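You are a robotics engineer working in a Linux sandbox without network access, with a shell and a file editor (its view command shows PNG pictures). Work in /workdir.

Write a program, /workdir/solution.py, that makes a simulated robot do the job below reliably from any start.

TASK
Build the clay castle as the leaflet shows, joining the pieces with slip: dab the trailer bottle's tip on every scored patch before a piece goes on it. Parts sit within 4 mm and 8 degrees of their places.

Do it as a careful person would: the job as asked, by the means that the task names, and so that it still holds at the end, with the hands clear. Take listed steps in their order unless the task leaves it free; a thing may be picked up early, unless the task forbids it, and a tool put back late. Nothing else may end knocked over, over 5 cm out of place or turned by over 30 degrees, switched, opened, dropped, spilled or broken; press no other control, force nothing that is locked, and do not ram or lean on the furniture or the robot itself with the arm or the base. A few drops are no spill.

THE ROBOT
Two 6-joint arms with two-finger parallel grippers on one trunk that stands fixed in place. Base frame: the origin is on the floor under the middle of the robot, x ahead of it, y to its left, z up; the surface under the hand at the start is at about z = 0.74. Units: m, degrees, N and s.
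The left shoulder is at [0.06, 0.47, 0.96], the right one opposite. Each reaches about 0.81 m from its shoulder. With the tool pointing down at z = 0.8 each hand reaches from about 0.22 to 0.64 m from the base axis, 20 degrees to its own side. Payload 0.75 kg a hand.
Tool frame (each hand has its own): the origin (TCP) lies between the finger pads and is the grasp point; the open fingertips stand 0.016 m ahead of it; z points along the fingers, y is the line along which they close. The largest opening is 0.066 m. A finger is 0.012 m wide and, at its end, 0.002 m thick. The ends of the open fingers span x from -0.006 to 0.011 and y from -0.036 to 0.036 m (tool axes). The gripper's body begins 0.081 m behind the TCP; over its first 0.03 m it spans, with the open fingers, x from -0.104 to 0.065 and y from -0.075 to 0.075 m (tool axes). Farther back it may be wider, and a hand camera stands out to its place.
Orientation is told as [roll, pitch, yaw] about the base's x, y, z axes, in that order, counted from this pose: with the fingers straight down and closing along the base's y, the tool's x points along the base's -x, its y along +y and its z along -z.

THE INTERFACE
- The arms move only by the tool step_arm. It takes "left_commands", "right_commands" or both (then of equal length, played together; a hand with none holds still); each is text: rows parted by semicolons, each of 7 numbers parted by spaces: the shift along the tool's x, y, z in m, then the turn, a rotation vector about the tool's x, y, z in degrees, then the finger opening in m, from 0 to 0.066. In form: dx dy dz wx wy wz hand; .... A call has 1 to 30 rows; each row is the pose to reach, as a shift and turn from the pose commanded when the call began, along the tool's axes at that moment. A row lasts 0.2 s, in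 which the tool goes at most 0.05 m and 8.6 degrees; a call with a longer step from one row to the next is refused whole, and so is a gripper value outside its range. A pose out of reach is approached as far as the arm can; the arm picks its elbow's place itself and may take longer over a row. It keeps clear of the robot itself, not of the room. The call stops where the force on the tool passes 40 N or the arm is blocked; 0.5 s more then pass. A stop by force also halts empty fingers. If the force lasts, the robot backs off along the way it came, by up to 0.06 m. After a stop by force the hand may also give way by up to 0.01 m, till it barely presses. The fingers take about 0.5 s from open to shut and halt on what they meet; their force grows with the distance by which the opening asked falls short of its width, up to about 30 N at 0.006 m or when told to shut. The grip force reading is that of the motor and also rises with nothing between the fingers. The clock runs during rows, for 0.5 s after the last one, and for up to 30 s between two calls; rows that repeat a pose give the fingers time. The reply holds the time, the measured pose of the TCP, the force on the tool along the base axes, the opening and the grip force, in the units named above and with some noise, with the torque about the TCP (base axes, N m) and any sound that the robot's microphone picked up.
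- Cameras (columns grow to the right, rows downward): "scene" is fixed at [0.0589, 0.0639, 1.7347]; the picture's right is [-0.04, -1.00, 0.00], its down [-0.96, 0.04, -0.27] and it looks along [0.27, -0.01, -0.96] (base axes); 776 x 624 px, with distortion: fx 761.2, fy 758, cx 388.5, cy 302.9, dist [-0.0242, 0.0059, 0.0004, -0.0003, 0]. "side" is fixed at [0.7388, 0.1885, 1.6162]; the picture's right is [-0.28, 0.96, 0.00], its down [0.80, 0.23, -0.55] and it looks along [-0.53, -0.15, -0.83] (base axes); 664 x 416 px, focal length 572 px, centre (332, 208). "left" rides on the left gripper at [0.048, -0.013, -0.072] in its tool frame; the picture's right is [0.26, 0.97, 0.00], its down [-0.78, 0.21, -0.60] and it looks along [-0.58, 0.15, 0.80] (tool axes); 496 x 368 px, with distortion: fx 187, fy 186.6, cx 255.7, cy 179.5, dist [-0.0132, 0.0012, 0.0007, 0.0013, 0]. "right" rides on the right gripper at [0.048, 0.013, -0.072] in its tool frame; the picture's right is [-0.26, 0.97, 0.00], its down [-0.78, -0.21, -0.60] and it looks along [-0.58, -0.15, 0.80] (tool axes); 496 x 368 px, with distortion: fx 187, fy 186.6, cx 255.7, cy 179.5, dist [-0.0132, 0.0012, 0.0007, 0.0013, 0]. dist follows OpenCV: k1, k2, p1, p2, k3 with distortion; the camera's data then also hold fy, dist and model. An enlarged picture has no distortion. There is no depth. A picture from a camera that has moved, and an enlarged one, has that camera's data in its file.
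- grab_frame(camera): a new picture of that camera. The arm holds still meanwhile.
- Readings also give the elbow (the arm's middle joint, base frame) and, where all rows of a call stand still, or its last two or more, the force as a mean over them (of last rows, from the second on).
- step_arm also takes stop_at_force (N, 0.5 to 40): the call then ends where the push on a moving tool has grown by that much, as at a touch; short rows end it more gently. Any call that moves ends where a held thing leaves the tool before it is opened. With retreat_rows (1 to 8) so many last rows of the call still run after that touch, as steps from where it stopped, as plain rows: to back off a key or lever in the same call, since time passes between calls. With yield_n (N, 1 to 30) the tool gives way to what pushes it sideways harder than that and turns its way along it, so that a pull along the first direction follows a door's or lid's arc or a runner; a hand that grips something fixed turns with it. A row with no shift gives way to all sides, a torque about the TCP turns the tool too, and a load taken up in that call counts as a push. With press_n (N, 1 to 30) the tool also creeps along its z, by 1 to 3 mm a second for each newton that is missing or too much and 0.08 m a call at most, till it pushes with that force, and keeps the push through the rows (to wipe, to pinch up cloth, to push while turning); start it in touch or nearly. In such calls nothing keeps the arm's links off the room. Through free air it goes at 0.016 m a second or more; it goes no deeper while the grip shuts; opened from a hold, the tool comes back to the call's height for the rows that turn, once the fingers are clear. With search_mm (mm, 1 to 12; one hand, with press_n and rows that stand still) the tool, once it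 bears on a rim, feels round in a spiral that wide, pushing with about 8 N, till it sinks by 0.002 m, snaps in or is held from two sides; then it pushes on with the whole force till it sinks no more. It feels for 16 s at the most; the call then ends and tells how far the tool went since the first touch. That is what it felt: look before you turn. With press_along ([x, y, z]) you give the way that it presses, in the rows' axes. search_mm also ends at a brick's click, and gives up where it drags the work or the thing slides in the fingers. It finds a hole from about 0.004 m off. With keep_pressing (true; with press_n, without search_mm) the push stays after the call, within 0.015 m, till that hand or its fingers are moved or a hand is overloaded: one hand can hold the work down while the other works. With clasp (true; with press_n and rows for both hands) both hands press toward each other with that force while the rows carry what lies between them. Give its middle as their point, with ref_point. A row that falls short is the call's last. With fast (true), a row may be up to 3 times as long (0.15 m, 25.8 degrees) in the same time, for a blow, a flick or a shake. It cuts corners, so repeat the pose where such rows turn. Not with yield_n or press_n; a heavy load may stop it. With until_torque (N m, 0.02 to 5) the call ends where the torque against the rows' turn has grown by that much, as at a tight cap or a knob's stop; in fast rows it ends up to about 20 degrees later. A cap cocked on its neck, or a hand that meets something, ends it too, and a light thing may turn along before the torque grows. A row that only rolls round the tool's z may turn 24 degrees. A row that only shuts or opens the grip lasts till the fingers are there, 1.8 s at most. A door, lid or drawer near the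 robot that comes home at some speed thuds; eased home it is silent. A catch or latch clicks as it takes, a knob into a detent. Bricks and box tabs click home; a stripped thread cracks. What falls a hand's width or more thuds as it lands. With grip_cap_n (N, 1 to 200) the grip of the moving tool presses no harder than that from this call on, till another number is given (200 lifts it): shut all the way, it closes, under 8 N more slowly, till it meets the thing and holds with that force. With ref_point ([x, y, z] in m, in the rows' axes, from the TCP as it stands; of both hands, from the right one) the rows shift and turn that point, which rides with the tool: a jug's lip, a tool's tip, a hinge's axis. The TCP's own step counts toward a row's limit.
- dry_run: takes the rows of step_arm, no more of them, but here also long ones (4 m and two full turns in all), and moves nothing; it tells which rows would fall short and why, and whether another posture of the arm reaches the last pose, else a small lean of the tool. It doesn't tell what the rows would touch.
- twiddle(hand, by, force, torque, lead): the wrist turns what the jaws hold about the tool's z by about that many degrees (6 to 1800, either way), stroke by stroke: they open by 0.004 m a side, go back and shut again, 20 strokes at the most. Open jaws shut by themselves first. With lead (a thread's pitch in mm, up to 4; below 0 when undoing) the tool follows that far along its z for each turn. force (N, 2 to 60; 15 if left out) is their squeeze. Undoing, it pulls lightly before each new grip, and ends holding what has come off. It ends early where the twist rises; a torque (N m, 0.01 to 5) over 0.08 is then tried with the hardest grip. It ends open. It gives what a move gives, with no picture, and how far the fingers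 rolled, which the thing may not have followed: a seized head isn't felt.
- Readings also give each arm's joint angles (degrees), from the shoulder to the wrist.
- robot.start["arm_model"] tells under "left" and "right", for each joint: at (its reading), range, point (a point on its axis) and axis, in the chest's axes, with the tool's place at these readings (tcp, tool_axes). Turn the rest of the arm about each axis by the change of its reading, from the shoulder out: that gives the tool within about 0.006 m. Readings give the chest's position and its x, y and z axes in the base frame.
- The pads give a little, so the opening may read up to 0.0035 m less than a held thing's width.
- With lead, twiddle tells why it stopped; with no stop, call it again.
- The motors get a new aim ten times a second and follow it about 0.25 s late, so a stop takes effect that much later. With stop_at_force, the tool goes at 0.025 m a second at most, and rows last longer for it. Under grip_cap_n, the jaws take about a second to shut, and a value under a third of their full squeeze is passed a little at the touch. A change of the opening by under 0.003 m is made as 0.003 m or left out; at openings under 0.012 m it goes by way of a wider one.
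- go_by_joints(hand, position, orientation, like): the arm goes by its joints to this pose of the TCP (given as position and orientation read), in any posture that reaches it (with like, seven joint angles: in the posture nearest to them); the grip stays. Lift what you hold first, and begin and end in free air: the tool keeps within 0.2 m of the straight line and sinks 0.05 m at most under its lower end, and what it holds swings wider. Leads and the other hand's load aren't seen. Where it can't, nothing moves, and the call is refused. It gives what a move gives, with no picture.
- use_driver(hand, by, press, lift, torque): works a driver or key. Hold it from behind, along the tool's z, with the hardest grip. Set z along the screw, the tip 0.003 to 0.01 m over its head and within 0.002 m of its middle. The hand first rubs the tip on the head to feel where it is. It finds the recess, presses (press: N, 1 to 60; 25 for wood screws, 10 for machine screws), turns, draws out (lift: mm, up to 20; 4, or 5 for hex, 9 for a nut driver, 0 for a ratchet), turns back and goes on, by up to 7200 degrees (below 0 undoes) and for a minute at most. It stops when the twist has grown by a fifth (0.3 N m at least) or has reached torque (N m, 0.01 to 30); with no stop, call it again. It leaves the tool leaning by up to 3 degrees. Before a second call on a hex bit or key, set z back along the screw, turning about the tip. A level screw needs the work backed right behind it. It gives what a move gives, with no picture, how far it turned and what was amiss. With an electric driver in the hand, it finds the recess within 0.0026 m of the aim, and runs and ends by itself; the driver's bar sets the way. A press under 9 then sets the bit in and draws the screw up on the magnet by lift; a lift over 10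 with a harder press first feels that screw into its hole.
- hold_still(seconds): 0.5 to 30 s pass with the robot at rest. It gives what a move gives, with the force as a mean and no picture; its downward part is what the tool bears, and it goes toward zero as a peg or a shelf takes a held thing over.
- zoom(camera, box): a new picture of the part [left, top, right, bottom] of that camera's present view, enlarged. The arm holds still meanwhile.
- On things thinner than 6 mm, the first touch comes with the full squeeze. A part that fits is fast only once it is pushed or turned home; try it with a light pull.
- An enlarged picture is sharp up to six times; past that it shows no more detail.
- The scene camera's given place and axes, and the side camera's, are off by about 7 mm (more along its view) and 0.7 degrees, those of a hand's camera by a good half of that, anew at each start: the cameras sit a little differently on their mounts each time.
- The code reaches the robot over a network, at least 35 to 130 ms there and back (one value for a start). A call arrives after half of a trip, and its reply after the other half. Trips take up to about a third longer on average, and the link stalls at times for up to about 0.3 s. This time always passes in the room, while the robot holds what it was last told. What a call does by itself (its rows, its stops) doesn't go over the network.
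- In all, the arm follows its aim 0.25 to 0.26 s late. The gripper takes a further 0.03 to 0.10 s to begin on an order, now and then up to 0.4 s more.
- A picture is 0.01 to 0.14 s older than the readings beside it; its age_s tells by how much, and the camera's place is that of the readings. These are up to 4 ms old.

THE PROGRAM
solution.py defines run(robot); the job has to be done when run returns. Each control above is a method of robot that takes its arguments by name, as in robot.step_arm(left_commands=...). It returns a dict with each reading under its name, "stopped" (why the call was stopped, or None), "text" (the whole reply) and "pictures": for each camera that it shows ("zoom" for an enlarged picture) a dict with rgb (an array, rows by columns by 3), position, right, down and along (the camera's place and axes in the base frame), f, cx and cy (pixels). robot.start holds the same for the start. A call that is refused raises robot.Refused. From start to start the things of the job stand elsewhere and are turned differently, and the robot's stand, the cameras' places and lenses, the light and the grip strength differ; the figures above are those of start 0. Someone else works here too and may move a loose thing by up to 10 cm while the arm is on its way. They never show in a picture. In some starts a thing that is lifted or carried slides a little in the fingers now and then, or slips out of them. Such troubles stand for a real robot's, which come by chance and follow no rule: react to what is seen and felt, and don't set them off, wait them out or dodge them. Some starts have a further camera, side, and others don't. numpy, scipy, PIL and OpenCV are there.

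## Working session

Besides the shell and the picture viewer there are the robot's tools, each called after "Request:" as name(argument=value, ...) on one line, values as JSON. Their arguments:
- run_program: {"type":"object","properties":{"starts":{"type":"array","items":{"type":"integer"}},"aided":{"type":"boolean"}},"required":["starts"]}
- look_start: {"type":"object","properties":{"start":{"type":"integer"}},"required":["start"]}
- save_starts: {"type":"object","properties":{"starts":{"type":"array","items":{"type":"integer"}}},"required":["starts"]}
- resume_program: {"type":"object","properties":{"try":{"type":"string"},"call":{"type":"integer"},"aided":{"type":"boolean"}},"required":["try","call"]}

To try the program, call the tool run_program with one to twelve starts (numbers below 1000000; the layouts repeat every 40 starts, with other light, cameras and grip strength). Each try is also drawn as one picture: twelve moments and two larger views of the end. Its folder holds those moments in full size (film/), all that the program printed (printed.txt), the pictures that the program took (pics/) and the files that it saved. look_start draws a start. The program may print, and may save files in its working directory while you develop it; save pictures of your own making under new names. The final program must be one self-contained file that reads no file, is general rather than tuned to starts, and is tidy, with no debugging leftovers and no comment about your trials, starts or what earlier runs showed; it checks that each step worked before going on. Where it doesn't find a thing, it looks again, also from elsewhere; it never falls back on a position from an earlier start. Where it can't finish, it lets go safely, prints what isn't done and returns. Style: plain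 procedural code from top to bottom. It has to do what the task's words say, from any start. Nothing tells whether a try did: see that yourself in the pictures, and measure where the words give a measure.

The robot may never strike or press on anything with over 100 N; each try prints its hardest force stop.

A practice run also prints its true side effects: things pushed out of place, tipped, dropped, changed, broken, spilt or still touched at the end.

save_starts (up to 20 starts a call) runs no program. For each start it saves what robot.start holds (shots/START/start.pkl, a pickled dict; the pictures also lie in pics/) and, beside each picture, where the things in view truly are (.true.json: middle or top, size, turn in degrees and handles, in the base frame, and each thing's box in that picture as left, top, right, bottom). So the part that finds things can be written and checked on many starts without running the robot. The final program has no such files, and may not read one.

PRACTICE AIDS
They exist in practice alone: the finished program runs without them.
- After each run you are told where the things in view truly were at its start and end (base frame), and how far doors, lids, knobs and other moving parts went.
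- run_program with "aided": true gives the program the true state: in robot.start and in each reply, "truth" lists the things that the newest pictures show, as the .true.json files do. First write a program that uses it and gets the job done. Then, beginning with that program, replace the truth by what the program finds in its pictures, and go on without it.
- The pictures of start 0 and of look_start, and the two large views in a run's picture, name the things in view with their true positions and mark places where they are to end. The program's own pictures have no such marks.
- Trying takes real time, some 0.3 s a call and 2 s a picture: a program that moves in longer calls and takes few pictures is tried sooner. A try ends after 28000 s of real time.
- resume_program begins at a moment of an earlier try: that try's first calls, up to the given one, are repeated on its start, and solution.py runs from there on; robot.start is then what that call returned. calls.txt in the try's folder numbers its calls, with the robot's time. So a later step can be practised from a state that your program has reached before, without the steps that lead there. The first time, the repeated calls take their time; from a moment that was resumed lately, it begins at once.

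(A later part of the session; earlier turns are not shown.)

```bash
cd /workdir; cat dev/z_debug.py; cat dev/x9.py; cat dev/sl.sh; grep -n "lift_off\|!!!!\|SEAT" runs/052_4009/log.txt runs/052_4014/log.txt 2>/dev/null | cut -c1-200 | head -80; ls runs | tail -8
```

```text
# ================================================================ DEV ONLY
import faulthandler
faulthandler.enable(open("fault.txt", "w"))
import pickle, time, io, traceback, builtins
LOG = open('log.txt', 'w')
np.set_printoptions(precision=1, suppress=True, linewidth=200)
D = Record(held=[], n=0, truth={}, depth=0, pics=0, fits=[], calls=0)
DN = {'castle floor': 'floor', 'gate wall': 'gate wall', 'window wall': 'window wall', 'short wall': 'short wall',
      'round tower': 'tower', 'cone roof': 'cone', 'battlement roof': 'roof', 'square turret': 'turret',
      'pyramid spire': 'spire', 'slip trailer bottle': 'bottle', 'trailer stand': 'stand', 'clay pieces board': 'board'}


def say(*a):
    print(f"[{WORLD.time:5.0f} c{D.calls} p{D.pics}]", *a, flush=True, file=LOG)


def print(*a, **k):
    builtins.print(*a, **k)
    if "file" not in k:
        builtins.print("!!!!", *a, file=LOG)


class DRobot:
    def __init__(s, r):
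        s.r, s.start, s.Refused = r, r.start, r.Refused

    def __getattr__(s, name):
        def call(**k):
            reply = getattr(s.r, name)(**k)
            D.calls += 1
            D.pics += len(reply.get("pictures") or {})
            if reply.get("truth"):
                D.truth = reply["truth"]
            D.reply = reply
            return reply
        return call


class DPickler(pickle.Pickler):
    def persistent_id(s, o):
        if isinstance(o, DRobot):
            return ("robot", 0)
        if isinstance(o, Record):
            for k, v in SHAPES.items():
                if o is v and (k != "floor" or v.height < 0.02):
                    return ("shape", k)
            if o is PLATFORM or o is TABLE:
                return ("fixed", o.kind)
        if isinstance(o, np.ndarray) and o.dtype == np.uint8 and o.ndim == 3:
            return ("rgb", 0)


def dumps(*extra):
    f = io.BytesIO()
    DPickler(f).dump((vars(WORLD), extra))
    return f.getvalue()


def overlay(view, things, name):
    im = view.rgb[..., ::-1].copy()
    for t in things + view.riders:
        col = (0, 255, 0) if among(t, view.riders) else (255, 0, 0) if getattr(t, "match", 1) > 0.5 else (0, 0, 255)
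        for u in edge_points(view, t, 5, things, without(view.riders, t))[1]:
            cv2.circle(im, tuple(int(n) for n in np.round(u * 4)), 3, col, -1, cv2.LINE_AA, 2)
    cv2.imwrite(name, im, [cv2.IMWRITE_JPEG_QUALITY, 80])


def tw(A, B):
    t = twist_between(A, B)
    return f"{t[:3] / MM}{t[3:] / DEG}".replace("  ", " ")


def truth_vs(thing, ref):
    """error of my relative position thing-ref against the truth (mm)"""
    def centre(t):
        c = corners_of(t) if t.kind != "floor" else apply(t.T, [[0, -.0065, .005]])
        return (c.min(0) + c.max(0)) / 2
    got = []
    for t in (thing, ref):
        c = [np.array(x["centre"]) for x in D.truth if DN.get(x["name"]) == t.kind]
        if not c:
            return ""
        got.append(min(c, key=lambda p: np.linalg.norm(p - centre(t))) - centre(t))
    return f"true-mine {(got[0] - got[1]) / MM}"


_best_fit, _hand_view, _look = best_fit, hand_view, look


def best_fit(*a, **k):
    r = _best_fit(*a, **k)
    D.fits.append(r[0])
    return r


_fit = fit


def fit(view, things, *a, **k):
    r = _fit(view, things, *a, **k)
    if len(things) == 1 and any(things[0] is arm.held for arm in WORLD.arms):
        D.held.append(0.7 * things[0].match + 0.3 * (1 - things[0].amiss))
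    return r


def hand_view(*a, **k):
    D.view = _hand_view(*a, **k)
    return D.view


def look(arm, focus, points, least=0.5, rivals=(), widest=2.5):
    D.n += 1
    D.fits, D.held, t0 = [], [], time.process_time()
    state = dumps(arm, focus, points, least, rivals, widest)
    tool, grip, before = tool_at(arm), arm.grip, [t.T for t in focus]
    D.view = None
    try:
        return _look(arm, focus, points, least, rivals, widest)
    finally:
        if D.view is not None:
            s = f"L{D.n} {arm.name[0]} q{'/'.join('%.2f' % q for q in D.fits)} h{'%.2f' % D.held[0] if D.held else ''}{'/%.2f' % max(D.held[1:]) if D.held[1:] else ''} {time.process_time() - t0:.1f}s tool{tw(tool, tool_at(arm))}"
            for t, T in zip(focus, before):
                s += f" {t.kind}({getattr(t, 'seen', 0)},{getattr(t, 'match', 0):.2f},{getattr(t, 'firm', 0):.2f}){tw(T, t.T)}"
            if len(focus) == 2:
                s += " " + truth_vs(*focus)
            if arm.held is not None:
                arm.held.T = tool_at(arm) @ arm.grip
                s += f" held({getattr(arm.held, 'seen', 0)}){tw(grip, arm.grip)} {truth_vs(arm.held, WORLD.floor)}"
            say(s, *[f"MISSED {t.kind}({t.seen},{t.match:.2f})" for t in getattr(D.view, "things", []) if t.missed])
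            p = D.reply["pictures"]["zoom"]
            pickle.dump((state, {k: v for k, v in p.items() if k != "rgb"}, cv2.imencode(".png", p["rgb"])[1], D.truth),
                        open(f"L{D.n:03d}.pkl", "wb"))
            overlay(D.view, getattr(D.view, "things", []), f"L{D.n:03d}.jpg")


def traced(name, describe, result=lambda r: ""):
    inner = globals()[name]

    def outer(*a, **k):
        if describe:
            say(name, describe(*a, **k))
        t0 = time.process_time()
        r = inner(*a, **k)
        if result(r) or time.process_time() - t0 > 3 and not describe:
            say(" ", name, "->", result(r), f"{time.process_time() - t0:.1f}s")
        return r
    globals()[name] = outer


def tilt_deg(tool):
    return round(float(np.arccos(np.clip(-tool[2, 2], -1, 1)) / DEG))


traced("pick", lambda p, c, again=False: f"{p.kind} {c.arm.name} tilt {tilt_deg(p.T @ c.grasp)} at {p.T[:3, 3] / MM} cost {c.cost:.1f} {again * 'AGAIN'}")
traced("set_on_castle", lambda a, s, aim: s.kind)
traced("lift_off", None, lambda r: "FREE" if r else "STUCK")
traced("put_down", lambda a, anchor, *r, **k: f"{a.held.kind} on {anchor.kind}")
traced("dab_patch", lambda a, p: f"{apply(p.under.seat, p.spots)[0] / MM} grip {tilt_deg(a.grip @ pose(TOOL_DOWN) @ pose(TOOL_DOWN))} in view {tip_in_view(a, a.grip)}")
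traced("touch_down", None, lambda r: f"{r / MM:.1f}")
traced("find_fingers", None, lambda r: str(r))
traced("route", None)
traced("bottle_carry", None)
traced("clear_away", lambda *a: "")
traced("is_bare", None, lambda r: "BARE" * int(r))
traced("review", lambda s: s.kind)
traced("recover", lambda: "")
_settle, _set_fingers, _locate, _build_round, _release = settle, set_fingers, locate, build_round, release


def settle(arm, goal, before=(), way=UP, touch=False):
    r = _settle(arm, goal, before, way, touch)
    say(f"    settle{' touch' * touch} miss", tw(tool_at(arm, goal), tool_at(arm)), "F", D.reply[arm.name + "_ft_force"])
    return r


def set_fingers(arm, opening):
    _set_fingers(arm, opening)
    say(f"    fingers {opening / MM:.1f} -> {arm.opening / MM:.1f}")


def locate(plan, check):
    D.n += 1
    t0 = time.process_time()
    pickle.dump((dumps(check), (plan.T, plan.f, *plan.centre), cv2.imencode(".png", plan.rgb)[1]),
                open(f"P{D.n:03d}.pkl", "wb"))
    _locate(plan, check)
    say(f"P{D.n} {time.process_time() - t0:.1f}s lost {[t.kind for t in WORLD.things if t.lost]} tipped",
        [(t.kind, round(float(tilt_of(t.T) / DEG))) for t in present() if not t.flat or tilt_of(t.T) > 0.1], "unknown",
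        [t.kind for t in WORLD.pieces if not t.known])
    overlay(plan, present() + [WORLD.board, WORLD.leaflet], f"P{D.n:03d}.jpg")


def build_round(steps):
    say("ROUND", [s.kind for s in steps])
    open(f"W{D.calls:04d}.pkl", "wb").write(dumps())
    _build_round(steps)
    if PULL and all(s.joined for s in steps):
        for s in steps:
            pull_test(s)


def release(arm, place):
    D.last_release = (arm, arm.grip, arm.width)
    _release(arm, place)


_take_in = take_in


def take_in(step, piece, seat):
    step.held_as = D.last_release
    say("take_in", step.kind, "age", [round(WORLD.time - p.dabbed) for p in step.patches])
    return _take_in(step, piece, seat)


_measure_castle = measure_castle


def seat_errors():
    f = [t for t in D.truth if t["name"] == "castle floor"]
    out = ""
    for st in joined_steps() if f else ():
        mine = apply(st.seat, SHAPES[st.kind].middle) / MM
        c = [(np.array(t["centre"]) - f[0]["centre"]) @ rot_z(f[0]["yaw"] * DEG) * 1000 + [0, -6.5, 0] for t in D.truth if DN.get(t["name"]) == st.kind]
        if c:
            out += " %s %.1f %.1f" % (st.kind[:3], *min((p - mine for p in c), key=lambda e: np.linalg.norm(e[:2]))[:2])
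    return out


def measure_castle(arm, side, loose=()):
    say("measure_castle", side)
    _measure_castle(arm, side, loose)
    if loose:
        step = [s for r in WORLD.rounds for s in r if s.joined is None][0]
        say("   SEAT", step.kind, "off", ((inverse(WORLD.floor.T) @ loose[0].T)[:2, 3] - step.place[:2, 3]) / MM, truth_vs(loose[0], WORLD.floor))
    else:
        say("   seats true-mine", seat_errors())


def pull_test(step):
    arm, grip, width = step.held_as
    wait_till(step.joined + 35)
    use_arm(arm)
    floor = WORLD.floor
    arm.asked = min(width + 11 * MM, WIDEST)
    for _ in range(2):
        approach(arm, shifted(floor.T @ step.seat @ inverse(grip), 0.04 * UP))
        look(arm, [floor], corners_of(floor))
    tool = floor.T @ step.seat @ inverse(grip)
    for _ in range(2):
        settle(arm, joints_for(arm, shifted(tool, 1 * MM * UP)))
    set_fingers(arm, 0)
    q0, cmd, z0 = arm.q, arm.command, tool_at(arm)[2, 3]
    def state():
        tr = WORLD.robot.grab_frame(camera=arm.name)["truth"]
        f = [t for t in tr if t["name"] == "castle floor"]
        p = [t for t in tr if DN.get(t["name"]) == step.kind]
        p = min(p, key=lambda t: np.linalg.norm(np.array(t["centre"]) - (floor.T @ step.seat)[:3, 3])) if p else None
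        return (f[0]["centre"][2] if f else np.nan), (p["centre"][2] if p else np.nan)
    a = state()
    drive(arm, [(joints_for(arm, shifted(tool_at(arm), 16 * MM * UP)), 6)])
    b = state()
    print("PULL", step.kind, "tool %.0f floor %.0f piece %.0f" % ((tool_at(arm)[2, 3] - z0) / MM, (b[0] - a[0]) / MM, (b[1] - a[1]) / MM))
    drive(arm, [(q0, 6)])
    set_fingers(arm, min(width + 11 * MM, WIDEST))
    back_off(arm, 0.05 * UP)


def loud(name):
    inner = globals()[name]

    def outer(*a, **k):
        try:
            return inner(*a, **k)
        except ValueError:
            traceback.print_exc(file=LOG)
            raise
    globals()[name] = outer


loud("work"), loud("recover"), loud("free_hand")
_run = run


def run(robot):
    robot = DRobot(robot)
    try:
        _run(robot)
        open("Wend.pkl", "wb").write(dumps())
        pickle.dump(robot.grab_frame(camera="scene").get("truth"), open("end.pkl", "wb"))
    except Stop:
        pass
    except Exception:
        traceback.print_exc(file=LOG)
        print(traceback.format_exc()[-300:])
    say("END")


class Stop(Exception):
    pass


_recover = recover


def recover():
    D.depth += 1
    if D.depth > MAX_RECOVER:
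        raise Stop
    _recover()


MAX_RECOVER = 12
PULL = False


_is_seated, _pick = is_seated, pick


def is_seated(step, seat, allowed):
    if allowed < 3.15 * MM and not hasattr(step, "tested"):
        step.tested = True
        return False
    return _is_seated(step, seat, allowed)


def floor_now(arm):
    for cam in (arm.name, "scene"):
        f = [t for t in WORLD.robot.grab_frame(camera=cam)["truth"] if t["name"] == "castle floor"]
        if f:
            return np.array(f[0]["centre"]) * 1000
    return np.full(3, np.nan)


_release2 = release


def release(arm, place):
    D.released = WORLD.time
    _release2(arm, place)


def pick(piece, carry, measured=False):
    if not measured:
        return _pick(piece, carry)
    a = np.array([t for t in D.truth if t["name"] == "castle floor"][0]["centre"]) * 1000
    T = piece.T
    _pick(piece, carry, True)
    b = floor_now(carry.arm)
    print("AGAIN", piece.kind, "after %.0f s" % (WORLD.time - D.released), "floor", np.round(b - a).astype(int))


PULL = False
#!/bin/sh
# sl.sh run_start from_time to_time [width]
r=$(printf "%03d" ${1%_*}); awk -v a=$2 -v b=$3 '/^\[/{t=$0; sub(/^\[ */,"",t); t=t+0} t>=a&&t<=b' /workdir/runs/${r}_start${1#*_}/log.txt | sed 's/  */ /g; s/ c[0-9]* p[0-9]*\]/]/; s/ [0-9.]*s tool/ tool/; s/\[ /[/g; s/ \]/]/g; s/-0\. /0 /g; s/settle //' | cut -c1-${4:-170}
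050_start4010
050_start4026
051_start4003
051_start4010
051_start4020
052_start4009
052_start4014
052_start4032
```

```bash
cd /workdir; for s in 4009 4014; do echo == $s; grep -n "lift_off\|!!!!\|SEAT" runs/052_start$s/log.txt | cut -c1-150 | head -32; done
```

```text
== 4009
125:[  288 c160 p53]    SEAT window wall off [0.2 3.5] true-mine [0.5 0.6 0.5]
131:!!!! AGAIN window wall after 18 s floor [-3  3 18]
133:[  298 c167 p56]   lift_off -> FREE 0.5s
147:[  317 c181 p61]    SEAT window wall off [0.  3.3] true-mine [0.8 0.3 0.5]
155:!!!! AGAIN window wall after 17 s floor [-2  2 21]
159:[  334 c194 p65]   lift_off -> STUCK 0.7s
184:[  368 c216 p72]    SEAT short wall off [-0.3  1.1] true-mine [-0.2  0.   0.6]
190:!!!! AGAIN short wall after 12 s floor [0 0 0]
192:[  375 c223 p75]   lift_off -> FREE 0.3s
206:[  391 c236 p79]    SEAT short wall off [ 0.7 -1.1] true-mine [-0.2  0.5  0.6]
229:[  435 c259 p86]    SEAT short wall off [-0.2 -1. ] true-mine [-1.   0.4  0.5]
304:[  735 c341 p106]    SEAT gate wall off [ 6.5 -1.5] true-mine [-0.2  0.4  0.7]
310:!!!! AGAIN gate wall after 16 s floor [-5  4 16]
312:[  744 c348 p109]   lift_off -> FREE 0.6s
335:[  777 c369 p115]    SEAT gate wall off [ 6.2 -1.5] true-mine [ 0.1 -0.3  0.7]
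344:!!!! AGAIN gate wall after 18 s floor [-5  3 17]
346:[  790 c379 p119]   lift_off -> FREE 0.7s
354:!!!! 801 s: the gate wall met something on its way down
367:!!!! 827 s: the floor is not found
390:!!!! 1054 s: the gate wall met something on its way down
427:!!!! 1124 s: the left hand could only lay down what it held
436:!!!! 1159 s: the gate wall is not where the right hand expected it
446:!!!! 1188 s: the gate wall is not where the right hand expected it
454:!!!! 1222 s: the gate wall seems to have moved
465:!!!! 1265 s: the gate wall is not where it seemed to lie
475:!!!! 1309 s: the gate wall is not where it seemed to lie
487:!!!! 1363 s: the gate wall is not where it seemed to lie
499:!!!! 1436 s: the gate wall is not where it seemed to lie
511:!!!! 1509 s: the gate wall is not where it seemed to lie
== 4014
108:[  262 c139 p46]    SEAT window wall off [-0.9  0.6] true-mine [1.4 0.2 0.4]
115:!!!! AGAIN window wall after 19 s floor [-2  2 21]
117:[  274 c147 p49]   lift_off -> FREE 0.6s
134:[  298 c164 p56]    SEAT window wall off [-0.8  0.9] true-mine [0.2 0.1 0.5]
158:[  345 c188 p63]    SEAT short wall off [-0.4 -0.4] true-mine [-0.2  0.7  0.7]
164:!!!! AGAIN short wall after 14 s floor [-3 -2 21]
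166:[  353 c195 p66]   lift_off -> FREE 0.3s
169:!!!! 356 s: the floor is not where the right hand expected it
184:!!!! 383 s: the right hand lost its hold
193:!!!! 420 s: the short wall is not where it seemed to lie
208:!!!! 481 s: the short wall is not where it seemed to lie
220:!!!! 530 s: the short wall is not where it seemed to lie
231:!!!! 570 s: the short wall is not where the left hand expected it
244:!!!! 622 s: the short wall is not where it seemed to lie
256:!!!! 676 s: the short wall is not where it seemed to lie
268:!!!! 727 s: the short wall is not where it seemed to lie
280:!!!! 778 s: the short wall is not where it seemed to lie
293:!!!! 833 s: the short wall is not where it seemed to lie
305:!!!! 886 s: the short wall is not where it seemed to lie
```

```bash
cd /workdir; sed -n '/^def join(/,/^def take_in/p' dev_bak_8/pa_build.py
```

```text
def join(arm, step):
    """Set the held piece on its place in the castle, look, and set it anew if it stands off."""
    piece, floor = arm.held, WORLD.floor
    place = hover_over(arm, floor, aim_of(step) @ likes_of(piece.shape), step.rise, step.aside)

    def tool_for(shift):
        return shifted(floor.T @ place @ inverse(arm.grip), shift)

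    beside = joints_for(arm, tool_for(20 * MM * UP + floor.T[:3, :3] @ step.aside))
    if settle(arm, joints_for(arm, tool_for(6 * MM * UP)), [(beside, 1 + int(step.rise / 0.012))]) > 10 * MM:
        raise Trouble(f"the {piece.kind} met something on its way down")
    look_at_place(arm, floor, place)
    lead = np.zeros(3)
    for allowed in np.array([1.0, 1.0, 1.1, 1.3, 1.5, 1.8, 2.2, 2.8]) * MM:
        if not stays_wet(step, 0):
            raise Trouble(f"the slip for the {piece.kind} has dried")
        step.tried = piece
        height = touch_down(arm, tool_for(lead))
        if height > 12 * MM:
            raise Trouble(f"the {piece.kind} met something on its way down")
        if abs(height) > 3.5 * MM:  # The touch tells better than the pictures how low it hangs.
            arm.grip = arm.first_grip = inverse(tool_at(arm)) @ shifted(tool_at(arm) @ arm.grip, -height * UP)
        elif is_near(piece, tool_at(arm) @ arm.grip, floor.T @ place, allowed):
            release(arm, floor.T @ place)
            if seat_seen(arm, piece) is None or is_near(piece, piece.T, floor.T @ place, allowed + 0.7 * MM):
                rise_from(arm, piece)
                if confirm(arm, step, piece, 3.8 * MM):
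                    return
                settle(arm, joints_for(arm, piece.T @ inverse(arm.grip)))
            close_on(arm, piece, arm.width)
        look_at_place(arm, floor, place)
        miss = (tool_at(arm) @ arm.grip - floor.T @ place)[:3, 3] * [1, 1, 0]
        lead = np.clip(lead - 0.6 * miss, -allowed - 0.3 * MM, allowed + 0.3 * MM)
    raise Trouble(f"the {piece.kind} does not settle on its place")


def seat_seen(arm, piece, widest=1.0):
    """Look how a piece stands on the castle; None if the picture does not tell."""
    try:
        look(arm, [piece, WORLD.floor], corners_of(piece, WORLD.floor), 0.55, widest=widest)
    except Trouble:
        return None
    return inverse(WORLD.floor.T) @ piece.T


def is_seated(step, piece, seat, allowed):
    return any(is_near(piece, seat, place, allowed) for place in step.place @ likes_of(piece.shape))


def confirm(arm, step, piece, allowed):
    """Look at a piece that was set on the castle; if it stands in its place, it is part of the castle from now on."""
    floor = WORLD.floor
    before, seat = inverse(floor.T) @ piece.T, seat_seen(arm, piece)
    if seat is None:
        raise Trouble(f"the {piece.kind} is not seen on the castle")
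    if miss_of(seat, before)[0] < 2 * MM:
        seat = twisted(seat, 0.35 * twist_between(seat, before), seat[:3, 3])
    if not is_seated(step, piece, seat, allowed):
        return False
    step.seat, step.joined, step.good = seat, WORLD.time, is_seated(step, piece, seat, 4.2 * MM)
    WORLD.things, WORLD.pieces = without(WORLD.things, piece), without(WORLD.pieces, piece)
    shape_castle()
    return True


def joined_steps():
    return [step for step in itertools.chain(*WORLD.rounds) if step.joined]


def shape_castle():
    """The floor's solid takes in the pieces that are joined to it."""
    parts = [convex(apply(step.seat, part.corners) / MM)
             for step in joined_steps() for part in SHAPES[step.kind].parts]
    WORLD.floor.shape = SHAPES["floor"] = solid(BARE_FLOOR.parts + parts, turns=1)


def measure_castle(arm, side):
    """Look at the whole castle from one side, and measure each piece's seat anew against the floor's rim."""
    floor, steps = WORLD.floor, joined_steps()
    top = apply(floor.T, [0, 0, 0.5 * floor.shape.height])
    go_view(arm, top, 0.15 + 0.5 * floor.shape.height, UP + 0.4 * side * floor.T[:3, 1], apply(floor.T, FLOOR_ENDS))
    view = look(arm, [floor], corners_of(floor), 0.4)
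    plate, pieces = body("bare floor", floor.T), [body(step.kind, floor.T @ step.seat) for step in steps]
    freedoms = [freedom([piece], loose_spread(piece, 0.7)) for piece in pieces]
    fit(view, [plate] + pieces, [freedom(None, spread(2, 0.25), top)] + freedoms, [PLATFORM, WORLD.leaflet],
        without(present(), floor), 3, False)
    for step, piece in zip(steps, pieces):
        change = twist_between(step.seat, inverse(floor.T) @ piece.T)
        step.seat = twisted(step.seat, 0.6 * change * (min(plate.firm, piece.match) > 0.45), step.seat[:3, 3])
    shape_castle()


def review(step):
    """After a trouble, see whether the piece that was being set down stands on its patch; then its slip has set."""
    piece, goal, step.tried = step.tried, WORLD.floor.T @ step.place, None
    if piece.lost or np.linalg.norm(piece.T[:3, 3] - goal[:3, 3]) < 0.02:
        arm, last = nearest_arm(goal[:3, 3]), (piece.T, piece.lost)
        use_arm(arm)
        for turn in (0, 50, -50):
            outward = rot_z(turn * DEG) @ np.where(step.place[:2, 3].any(), np.sign(step.place[:3, 3]), -1) * [1, 1, 0]
            piece.T, piece.lost = WORLD.floor.T @ step.place, False
            go_view(arm, middle_of(piece), 0.17, UP + 0.6 * WORLD.floor.T[:3, :3] @ outward)
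            if seat_seen(arm, piece, 2.5) is not None and confirm(arm, step, piece, 14 * MM):
                return
        piece.T, piece.lost = last


def is_near(piece, T, goal, allowed):
    twist = twist_between(goal, T)
    return (np.linalg.norm(twist[:2]) < allowed and abs(twist[2]) < 4 * MM and np.linalg.norm(twist[3:5]) < 5 * DEG
            and abs(twist[5]) * (piece.shape.turns > 0) < 1.5 * DEG + allowed * 1.2 * DEG / MM)


# ---------------------------------------------------------------- slip

SLIP_LIFE, DRYING_TIME, SETTING_TIME, CARRY_TIME = 250.0, 360.0, 35.0, 35.0


def dab_spots(patch):
    x, y, z, half_x, half_y = patch
    if half_x == half_y:
        offsets = [(7 * MM * np.cos(a), 7 * MM * np.sin(a)) for a in np.array([90, 210, 330]) * DEG]
    else:
        reach = 0.75 * max(half_x, half_y)
        offsets = np.outer(np.linspace(-reach, reach, 3 if reach < 0.02 else 5), [half_x > half_y, half_x < half_y])
    return np.array([(x + dx, y + dy, z) for dx, dy in offsets])


def tip_in_view(arm, grip):
    arm.lens.T = arm.mount
    pixel = project(arm.lens, grip[:3, 3])
    return ((pixel > 8) & (pixel < arm.lens.size - 8)).all()


def dab_turn(arm, grip, spots, things):
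    """How to hold the bottle at these spots: in reach, clear of the castle, its tip in view. Gives the cost too."""
    leans = [np.eye(3)] + [rot_about(np.array([np.cos(a), np.sin(a), 0]) * tilt * DEG)
                           for tilt in (8, 16, 24, 32, 42) for a in np.arange(12) * np.pi / 6]
    turns = np.array([lean @ rot_z(yaw * DEG) for lean in leans for yaw in range(0, 360, 15)])
    bottles = np.tile(np.eye(4), (len(turns), len(spots), 1, 1))
    bottles[..., :3, :3], bottles[..., :3, 3] = turns[:, None], spots
    tools = bottles @ inverse(grip)
    cost = hand_costs(arm, tools, 0.02).max(1) + (np.arccos(turns[:, 2, 2].clip(-1, 1)) / (28 * DEG)) ** 2
    cost += 0.2 * np.nan_to_num(np.abs(joints_for(arm, tools[:, 0]) - arm.q).max(1))

    def hindrance(i):
        near = 9 * MM
        for tool, T in zip(tools[i], bottles[i]):
            near = min(gap([body("bottle but its tip", T)], things, near),
                       gap(hand_solids(tool, 0.04), things, near + 3 * MM) - 3 * MM)
            if near < 3 * MM:
                return np.inf
        unseen = hidden(apply(tools[i, 0], arm.mount[:3, 3]), spots + 3 * MM * UP, things, 1 * MM)
        return 4 * (1 - near / (9 * MM)) + 1.5 * unseen.mean()

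    best, total = cheapest(cost, hindrance)
    return turns[best], total


def bottle_carry(arm, patches, left_out=()):
    """The grasp of the bottle in its stand that serves these patches best; None if none serves the first."""
    bottle, grasps = WORLD.bottle, grasps_of("bottle")
    things = without(present(), bottle, *left_out) + [WORLD.leaflet, PLATFORM]
    slants = np.arctan2(-grasps.T[:, 2, 0], -grasps.T[:, 2, 2]) / DEG
    likings = grasps.cost + np.abs(slants - 20) / 30 + [1.5 - 1.5 * tip_in_view(arm, inverse(T)) for T in grasps.T]
    best = Record(cost=np.inf)
    for g in sorted(np.flatnonzero((slants > 15) & (slants < 55)), key=lambda g: likings[g]):
        tools = bottle.T @ likes_of(bottle.shape) @ grasps.T[g]
        like, cost = cheapest(hand_costs(arm, tools, 0.085), lambda i: crowding(tools[i], 0.04, things, 0.085))
        cost = cost / 2 + likings[g]
        for k, spots in enumerate(patches):
            if cost < best.cost:
                trouble = dab_turn(arm, inverse(grasps.T[g]), spots, things)[1]
                cost += max(trouble - 1.5, 0) if trouble < np.inf or k == 0 else 30
        if cost < best.cost:
            best = Record(arm=arm, grasp=inverse(bottle.T) @ tools[like], width=grasps.width[g], span=grasps.width[g],
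                          cost=cost)
    return best if best.cost < np.inf else None


def look_at_spots(arm, spots):
    """Look at spots of the castle and at the bottle in the hand."""
    return look(arm, [], np.vstack([apply(WORLD.floor.T, spots), held_corners(arm)]))


def is_bare(view, spot):
    """Whether the score lines still show on a spot of the castle; a drop of slip covers them."""
    grid = np.stack(np.meshgrid(*2 * [np.arange(-16, 17) * 0.4 * MM], [0.7 * MM]), -1)[:, :, 0]
    points, core = apply(WORLD.floor.T, spot + grid), np.s_[11:22, 11:22]
    pixels = project(view, points).astype(np.float32)
    if ((pixels[core] < 3) | (pixels[core] > view.size - 4)).any() or hidden(
            view.T[:3, 3], points[core].reshape(-1, 3), view.riders, 1.5 * MM).any():
        return False
    light = np.log(cv2.remap(view.rgb, pixels, None, cv2.INTER_CUBIC).mean(2).astype(np.float32) + 10)
    lines = cv2.morphologyEx(cv2.GaussianBlur(light, (0, 0), 0.7), cv2.MORPH_BLACKHAT, np.ones((7, 7), np.uint8))
    return cv2.GaussianBlur(lines, (0, 0), 3.0)[core].min() > 0.06


def dab_patch(arm, patch):
    """Touch the patch's spots with the bottle's tip till each shows a drop. False if the grip won't do."""
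    floor, spots, stained = WORLD.floor, apply(patch.under.seat, patch.spots), patch.touched > 0
    R, cost = dab_turn(arm, arm.grip, apply(floor.T, spots), present() + [WORLD.leaflet, PLATFORM])
    if cost == np.inf:
        return False
    # A drop leaves the tip just before it touches, while the arm still swings a little about its waist.
    swing = 3 * MM * arm.side * np.cross(UP, floor.T[:3, 3] - shoulder_of(arm))

    def tool_for(spot, height):
        return pose(R, apply(floor.T, spot) - swing + height * UP) @ inverse(arm.grip)

    spots = np.array(sorted(spots, key=lambda spot: -gap([body("bottle but its tip", tool_for(spot, 0) @ arm.grip)],
                                                         [floor], 9 * MM)))
    view_castle(arm, tool_for(spots[0], 0))
    for attempt in range(3):
        approach(arm, tool_for(spots[0], 8 * MM))
        look_at_spots(arm, spots)
        depth, before = (1.2 + attempt) * MM, ()
        for spot in spots:
            patch.touched = WORLD.time
            short = settle(arm, joints_for(arm, tool_for(spot, -depth)), before, touch=True)
            if short > 8 * MM:
                raise Trouble("the bottle met something on its way down")
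            depth -= 0.5 * (short - 1 * MM)
            before = [(joints_for(arm, shifted(tool_at(arm), 9 * MM * UP)), 2)]
        grip = arm.first_grip
        back_off(arm, 15 * MM * UP)
        go_over(arm, tool_for(spots[-1], 0), spots)
        view = look_at_spots(arm, spots)
        if miss_of(grip, arm.first_grip)[1] > 6 * DEG:
            raise Trouble("the bottle has swung in the fingers")
        # Dried drops look like fresh ones, so a stained patch is gone over twice.
        bare = sum(is_bare(view, spot) for spot in spots) + (stained and attempt == 0)
        if bare <= (0, len(spots) // 2, len(spots) - 1)[attempt]:
            return True
    raise Trouble("no slip comes onto a patch")


def bring_bottle_home():
    if not bottle_is_home():
        carry = bring_near(WORLD.bottle, WORLD.stand.T @ IN_STAND, 0.082)
        pick(WORLD.bottle, carry)
        put_away(carry.arm)


def dab(patches):
    """Take the bottle, dab these patches, and put it back; with a new grasp where one does not serve for all.
    Fresh slip does not take on stale drops, so those have to dry first."""
    bottle, arm = WORLD.bottle, WORLD.arms[1]
    bring_bottle_home()
    wait_till(max(patch.touched for patch in patches) + DRYING_TIME)
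    for _ in range(len(patches) + 2):
        spots = [apply(WORLD.floor.T @ patch.under.seat, patch.spots) for patch in patches]
        carry = bottle_carry(arm, spots)
        if carry is None:
            ends = np.array([spots[0][0], middle_of(bottle)])
            if not clear_away(ends, lambda pieces: bottle_carry(arm, spots[:1], pieces)):
                break
            continue
        pick(bottle, carry)
        while patches:
            wait_till(patches[0].under.joined + SETTING_TIME - 10)
            began = WORLD.time
            if not dab_patch(arm, patches[0]):
                break
            patches.pop(0).dabbed = began + 8
        put_away(arm)
        if not patches:
            return
    raise Trouble("the bottle cannot be brought to a patch")


def wait_till(time):
    while WORLD.time < time:
        take_readings(WORLD.robot.hold_still(seconds=float(np.clip(time - WORLD.time, 0.5, 30))))


# ---------------------------------------------------------------- the job

def leaflet_steps():
    """The steps in the leaflet's order, in rounds that are dabbed together."""
    def step(kind, place, patches, rise=25, aside=(0, 0), yaw=0):
        patches = [Record(under=under, spots=dab_spots(SHAPES[under.kind].scored[i]), dabbed=-np.inf, touched=-np.inf)
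                   for under, i in patches]
        return Record(kind=kind, place=pose(rot_z(yaw * DEG), np.array(place) * MM), patches=patches, rise=rise * MM,
                      aside=np.r_[aside, 0] * MM, tried=None, seat=None, joined=None, good=False)

    floor = Record(kind="floor", place=np.eye(4), seat=np.eye(4), joined=-np.inf)
    back = step("window wall", (0, 22.5, 10), [(floor, 0)])
    sides = [step("short wall", (37 * x, 0, 10), [(floor, i)], 68, (0, -4), 90) for x, i in ((-1, 1), (1, 2))]
    front = step("gate wall", (0, -22.5, 10), [(floor, 3), (floor, 4)], 68, (0, -4))
    roof = step("roof", (0, 0, 65.3), [(back, 0), (front, 0)])
    turret = step("turret", (0, 0, 75.5), [(roof, 0)])
    spire = step("spire", (0, 0, 103.7), [(turret, 0)])
    towers = [step("tower", (68.3 * x, 0, 10), [(floor, i)], 75, (4 * x, 0)) for x, i in ((-1, 5), (1, 6))]
    cones = [step("cone", (68.3 * x, 0, 80.2), [(tower, 0)], 25, (2 * x, 0)) for x, tower in zip((-1, 1), towers)]
    return [[back, *sides, front], [roof], [turret], [spire, *towers], cones]


def stays_wet(step, seconds):
    return all(WORLD.time + seconds - patch.dabbed < SLIP_LIFE for patch in step.patches)


def build_round(steps):
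    """Lay the round's pieces ready, dab their patches, and join as many as the slip stays wet for."""
    if steps[0].tried is not None:
        return review(steps[0])
    for piece in WORLD.pieces:
        if not piece.lost:
            inspect(piece)
    chosen, ghosts = [], []
    for step in steps:
        goal = WORLD.floor.T @ step.place
        free = [t for t in without(WORLD.pieces, *chosen) if t.kind == step.kind and not t.lost]
        if not free:
            raise Trouble(f"a {step.kind} is not found")
        chosen.append(min(free, key=lambda t: np.linalg.norm(t.T[:3, 3] - goal[:3, 3])))
        bring_near(chosen[-1], goal, step.rise, ghosts)
        ghosts.append(body(step.kind, goal))
    if not stays_wet(steps[0], CARRY_TIME):
        dab([patch for step in steps for patch in step.patches])
    for step, piece in zip(steps, chosen):
        if not stays_wet(step, CARRY_TIME):
            return
        carry = bring_near(piece, WORLD.floor.T @ step.place, step.rise)
        pick(piece, carry)
        join(carry.arm, step)
        for side in (-1, 1):
            measure_castle(carry.arm, side)


def recover():
    """At the start and after a trouble: get the hands out of the work, see where everything is, and free the hands."""
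    for arm in WORLD.arms:
        if not arm.parked:
            if arm.held is None and arm.asked == 0:
                arm.asked = 20 * MM
            back_off(arm, (0.085 if arm.held is WORLD.bottle else 0.05) * UP)
    find_things()
    for arm in WORLD.arms:
        if arm.held is not None:
            free_hand(arm)
    for thing in (WORLD.floor, WORLD.stand, WORLD.bottle):
        if thing.lost:
            raise Trouble(f"the {thing.kind} is not found")


def begin(robot):
    WORLD.robot, WORLD.board, WORLD.leaflet = robot, None, None
    WORLD.arms = [new_arm(name, robot.start) for name in ("left", "right")]
    take_readings(robot.start)
    WORLD.things = [body(kind, np.eye(4)) for kind in ("floor", "stand", "bottle", *LONG_WALLS, "roof", "turret",
                                                       "spire", *2 * ["short wall", "tower", "cone"])]
    for thing in WORLD.things:
        thing.lost = True
    WORLD.floor, WORLD.stand, WORLD.bottle, *WORLD.pieces = WORLD.things
    WORLD.fixtures, WORLD.refuted = [TABLE, PLATFORM], []
    WORLD.rounds = leaflet_steps()


def work():
    """Do what is still to do, from wherever the job stands."""
    for arm in WORLD.arms:
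        if arm.looks < 3:
            use_arm(arm)
    for steps in WORLD.rounds:
        while steps[-1].joined is None:
            build_round([step for step in steps if step.joined is None])
    bring_bottle_home()


def finish():
    """Leave the hands empty and clear of the work, let the last join set, and tell what is not done."""
    for arm, _ in itertools.product(WORLD.arms, range(3)):
        try:
            if arm.held is not None:
                free_hand(arm)
            park(arm)
        except (Trouble, WORLD.robot.Refused, ValueError) as trouble:
            print(f"{WORLD.time:.0f} s: {trouble}")
    steps = list(itertools.chain(*WORLD.rounds))
    wait_till(max(step.joined or 0 for step in steps) + SETTING_TIME)
    for step in steps:
        if not step.good:
            print(f"Not done: a {step.kind} {'sits off its place' if step.joined else 'is not on the castle'}.")
    if WORLD.bottle.lost or not bottle_is_home():
        print("Not done: the bottle is not in its stand.")


def run(robot):
    begin(robot)
    for _ in range(20):
        try:
            recover()
            work()
            break
        except (Trouble, robot.Refused, ValueError) as trouble:
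            print(f"{WORLD.time:.0f} s: {trouble}")
    finish()
```

```bash
cd /workdir; for a in "4009 126 134" "4009 305 313" "4009 340 347" "4009 185 193" "4014 109 118" "4014 159 170"; do set -- $a; sed -n "$2,$3p" runs/052_start$1/log.txt | sed 's/  */ /g' | grep -v "fingers\|pick" | cut -c1-230; echo; done
```

```text
[ 293 c161 p53] settle miss [ 0.9 -1.2 1.4][-0.4 -0. -0.1] F [1.9, -0.2, 2.0]
[ 293 c162 p54] L42 l q1.01 h 0.1s tool[0.5 0.3 0.6][ 0. -0.1 -0.1]
[ 295 c163 p54] settle miss [-0.1 -0.2 0.6][-0.1 -0.1 -0.3] F [1.6, 0.2, 2.1]
!!!! AGAIN window wall after 18 s floor [-3 3 18]
[ 298 c167 p56] L43 l q0.42 h0.88 0.3s tool[-0.5 -0.3 -0.1][ 0. -0. 0.] floor(69,0.44,0.17)[2.4 0.5 0. ][ 0. -0. 0.2] held(200)[0.1 0.2 0. ][-0.2 -0.1 0.5] true-mine [ 7.2 -1.4 -17.4]
[ 298 c167 p56] lift_off -> FREE 0.5s
[ 298 c167 p56] set_on_castle window wall

[ 740 c342 p106] settle miss [ 0.1 -1.4 0.3][-0.4 -0.3 0.1] F [1.3, -0.9, 2.1]
[ 740 c343 p107] L92 l q0.90 h 0.1s tool[ 0.1 -0.5 0.5][ 0.5 -0.4 -0. ]
[ 742 c344 p107] settle miss [-0. 1.2 0.2][ 0.2 -0.1 -0.1] F [1.4, -0.8, 2.2]
!!!! AGAIN gate wall after 16 s floor [-5 4 16]
[ 744 c348 p109] L93 l q0.48 h0.80 0.3s tool[ 0.5 -0.4 -0.2][-0.1 0.1 0. ] floor(472,0.50,0.39)[-4.8 2.7 0. ][ 0.1 -0. -0.3] held(303)[ 0.1 -0.3 -0.1][ 0.3 -0.1 0.2] true-mine [ 0.4 0.6 -14.3]
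[ 744 c348 p109] lift_off -> FREE 0.6s
[ 744 c348 p109] set_on_castle gate wall

[ 783 c373 p117] L101 l q0.92 h 0.1s tool[-0.4 0.1 0.4][ 0. -0. -0.]
[ 785 c374 p117] settle miss [0.5 0.6 2.5][-0.5 -0.1 0.3] F [1.3, -0.2, 2.8]
[ 788 c375 p117] settle miss [-0.6 -0.4 0.1][ 0.3 -0.2 0.1] F [0.0, 0.9, 1.4]
!!!! AGAIN gate wall after 18 s floor [-5 3 17]
[ 790 c379 p119] L102 l q0.47 h0.79 0.3s tool[ 0.6 -0.4 0.1][-0.1 0. 0. ] floor(481,0.49,0.40)[-5.2 2.5 -0. ][ 0. 0. -0.3] held(309)[ 0.8 -0.3 -0.4][ 0.3 -0.1 0.2] true-mine [ -0.1 0.1 -15.5]
[ 790 c379 p119] lift_off -> FREE 0.7s
[ 790 c379 p119] set_on_castle gate wall

[ 370 c217 p72] settle miss [-0. 1.5 1.1][-0.1 -0.3 0.2] F [0.5, 0.1, 1.9]
[ 370 c218 p73] L59 l q1.00 h 0.1s tool[ 0. -0.1 0.2][-0.1 0.1 -0. ]
[ 372 c219 p73] settle miss [ 0.8 0.1 -0.7][ 0. -0.2 0. ] F [1.0, 0.0, 2.0]
!!!! AGAIN short wall after 12 s floor [0 0 0]
[ 375 c223 p75] L60 l q0.85 h0.71 0.1s tool[0.1 0. 0. ][-0. 0. 0.] floor(246,0.87,0.83)[-0.4 0. -0. ][ 0. -0. 0.1] held(72)[-0.9 0. 1.5][-0.6 0.5 0.5] true-mine [-0.1 0.5 2.4]
[ 375 c223 p75] lift_off -> FREE 0.3s
[ 375 c223 p75] set_on_castle short wall

[ 267 c140 p46] settle miss [0.7 0.5 2.9][-0.3 0.1 0.1] F [-1.5, 1.8, 1.0]
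[ 267 c141 p47] L40 l q1.02 h 0.1s tool[-0. -0.1 -0.3][-0.3 -0.1 -0. ]
[ 270 c142 p47] settle miss [ 0.7 -0.3 3. ][-0.3 -0. 0.3] F [2.2, -1.7, 2.5]
[ 272 c143 p47] settle miss [0.1 0.1 0. ][-0. 0. 0.3] F [2.2, -1.8, 2.1]
!!!! AGAIN window wall after 19 s floor [-2 2 21]
[ 274 c147 p49] L41 l q0.46 h0.91 0.4s tool[-0.5 -0. -0. ][-0. 0.2 0. ] floor(74,0.48,0.25)[ 3.4 -0.8 0. ][-0. -0. -0.4] held(227)[0.5 0.2 0.2][-0.2 0.1 0.3] true-mine [ 6.9 -3. -19.6]
[ 274 c147 p49] lift_off -> FREE 0.6s
[ 274 c147 p49] set_on_castle window wall

[ 349 c189 p63] settle miss [-0.7 0.9 0.4][ 0.1 -0. 0.3] F [0.9, -0.5, 1.9]
[ 349 c190 p64] L56 r q0.98 h 0.1s tool[ 0. -0.5 0.6][-0.1 0. -0.1]
[ 351 c191 p64] settle miss [-0.1 0.1 -0. ][ 0. 0.1 -0.2] F [0.2, 1.0, 2.7]
!!!! AGAIN short wall after 14 s floor [-3 -2 21]
[ 353 c195 p66] L57 r q0.57 h0.82 0.2s tool[-0.5 1.2 0. ][0.1 0. 0.1] floor(302,0.59,0.51)[ 2.8 -6.2 0. ][-0.1 0. 0.1] held(185)[-0.2 0.5 -0.2][-1. 0.4 -0.3] true-mine [ 6.5 -4.7 -20.6]
[ 353 c195 p66] lift_off -> FREE 0.3s
[ 353 c195 p66] set_on_castle short wall
[ 356 c197 p67] L58 r q0.39 h0.79 0.3s tool[ 0. -0. -0.1][ 0. -0. -0.] floor(233,0.44,0.27)[0. 0. 0.][0. 0. 0.] held(208)[-0.2 0. 0.1][-0. -0.4 -0.1] true-mine [ 7. 2.5 -65.3]
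!!!! 356 s: the floor is not where the right hand expected it
[ 356 c197 p67] recover 
```

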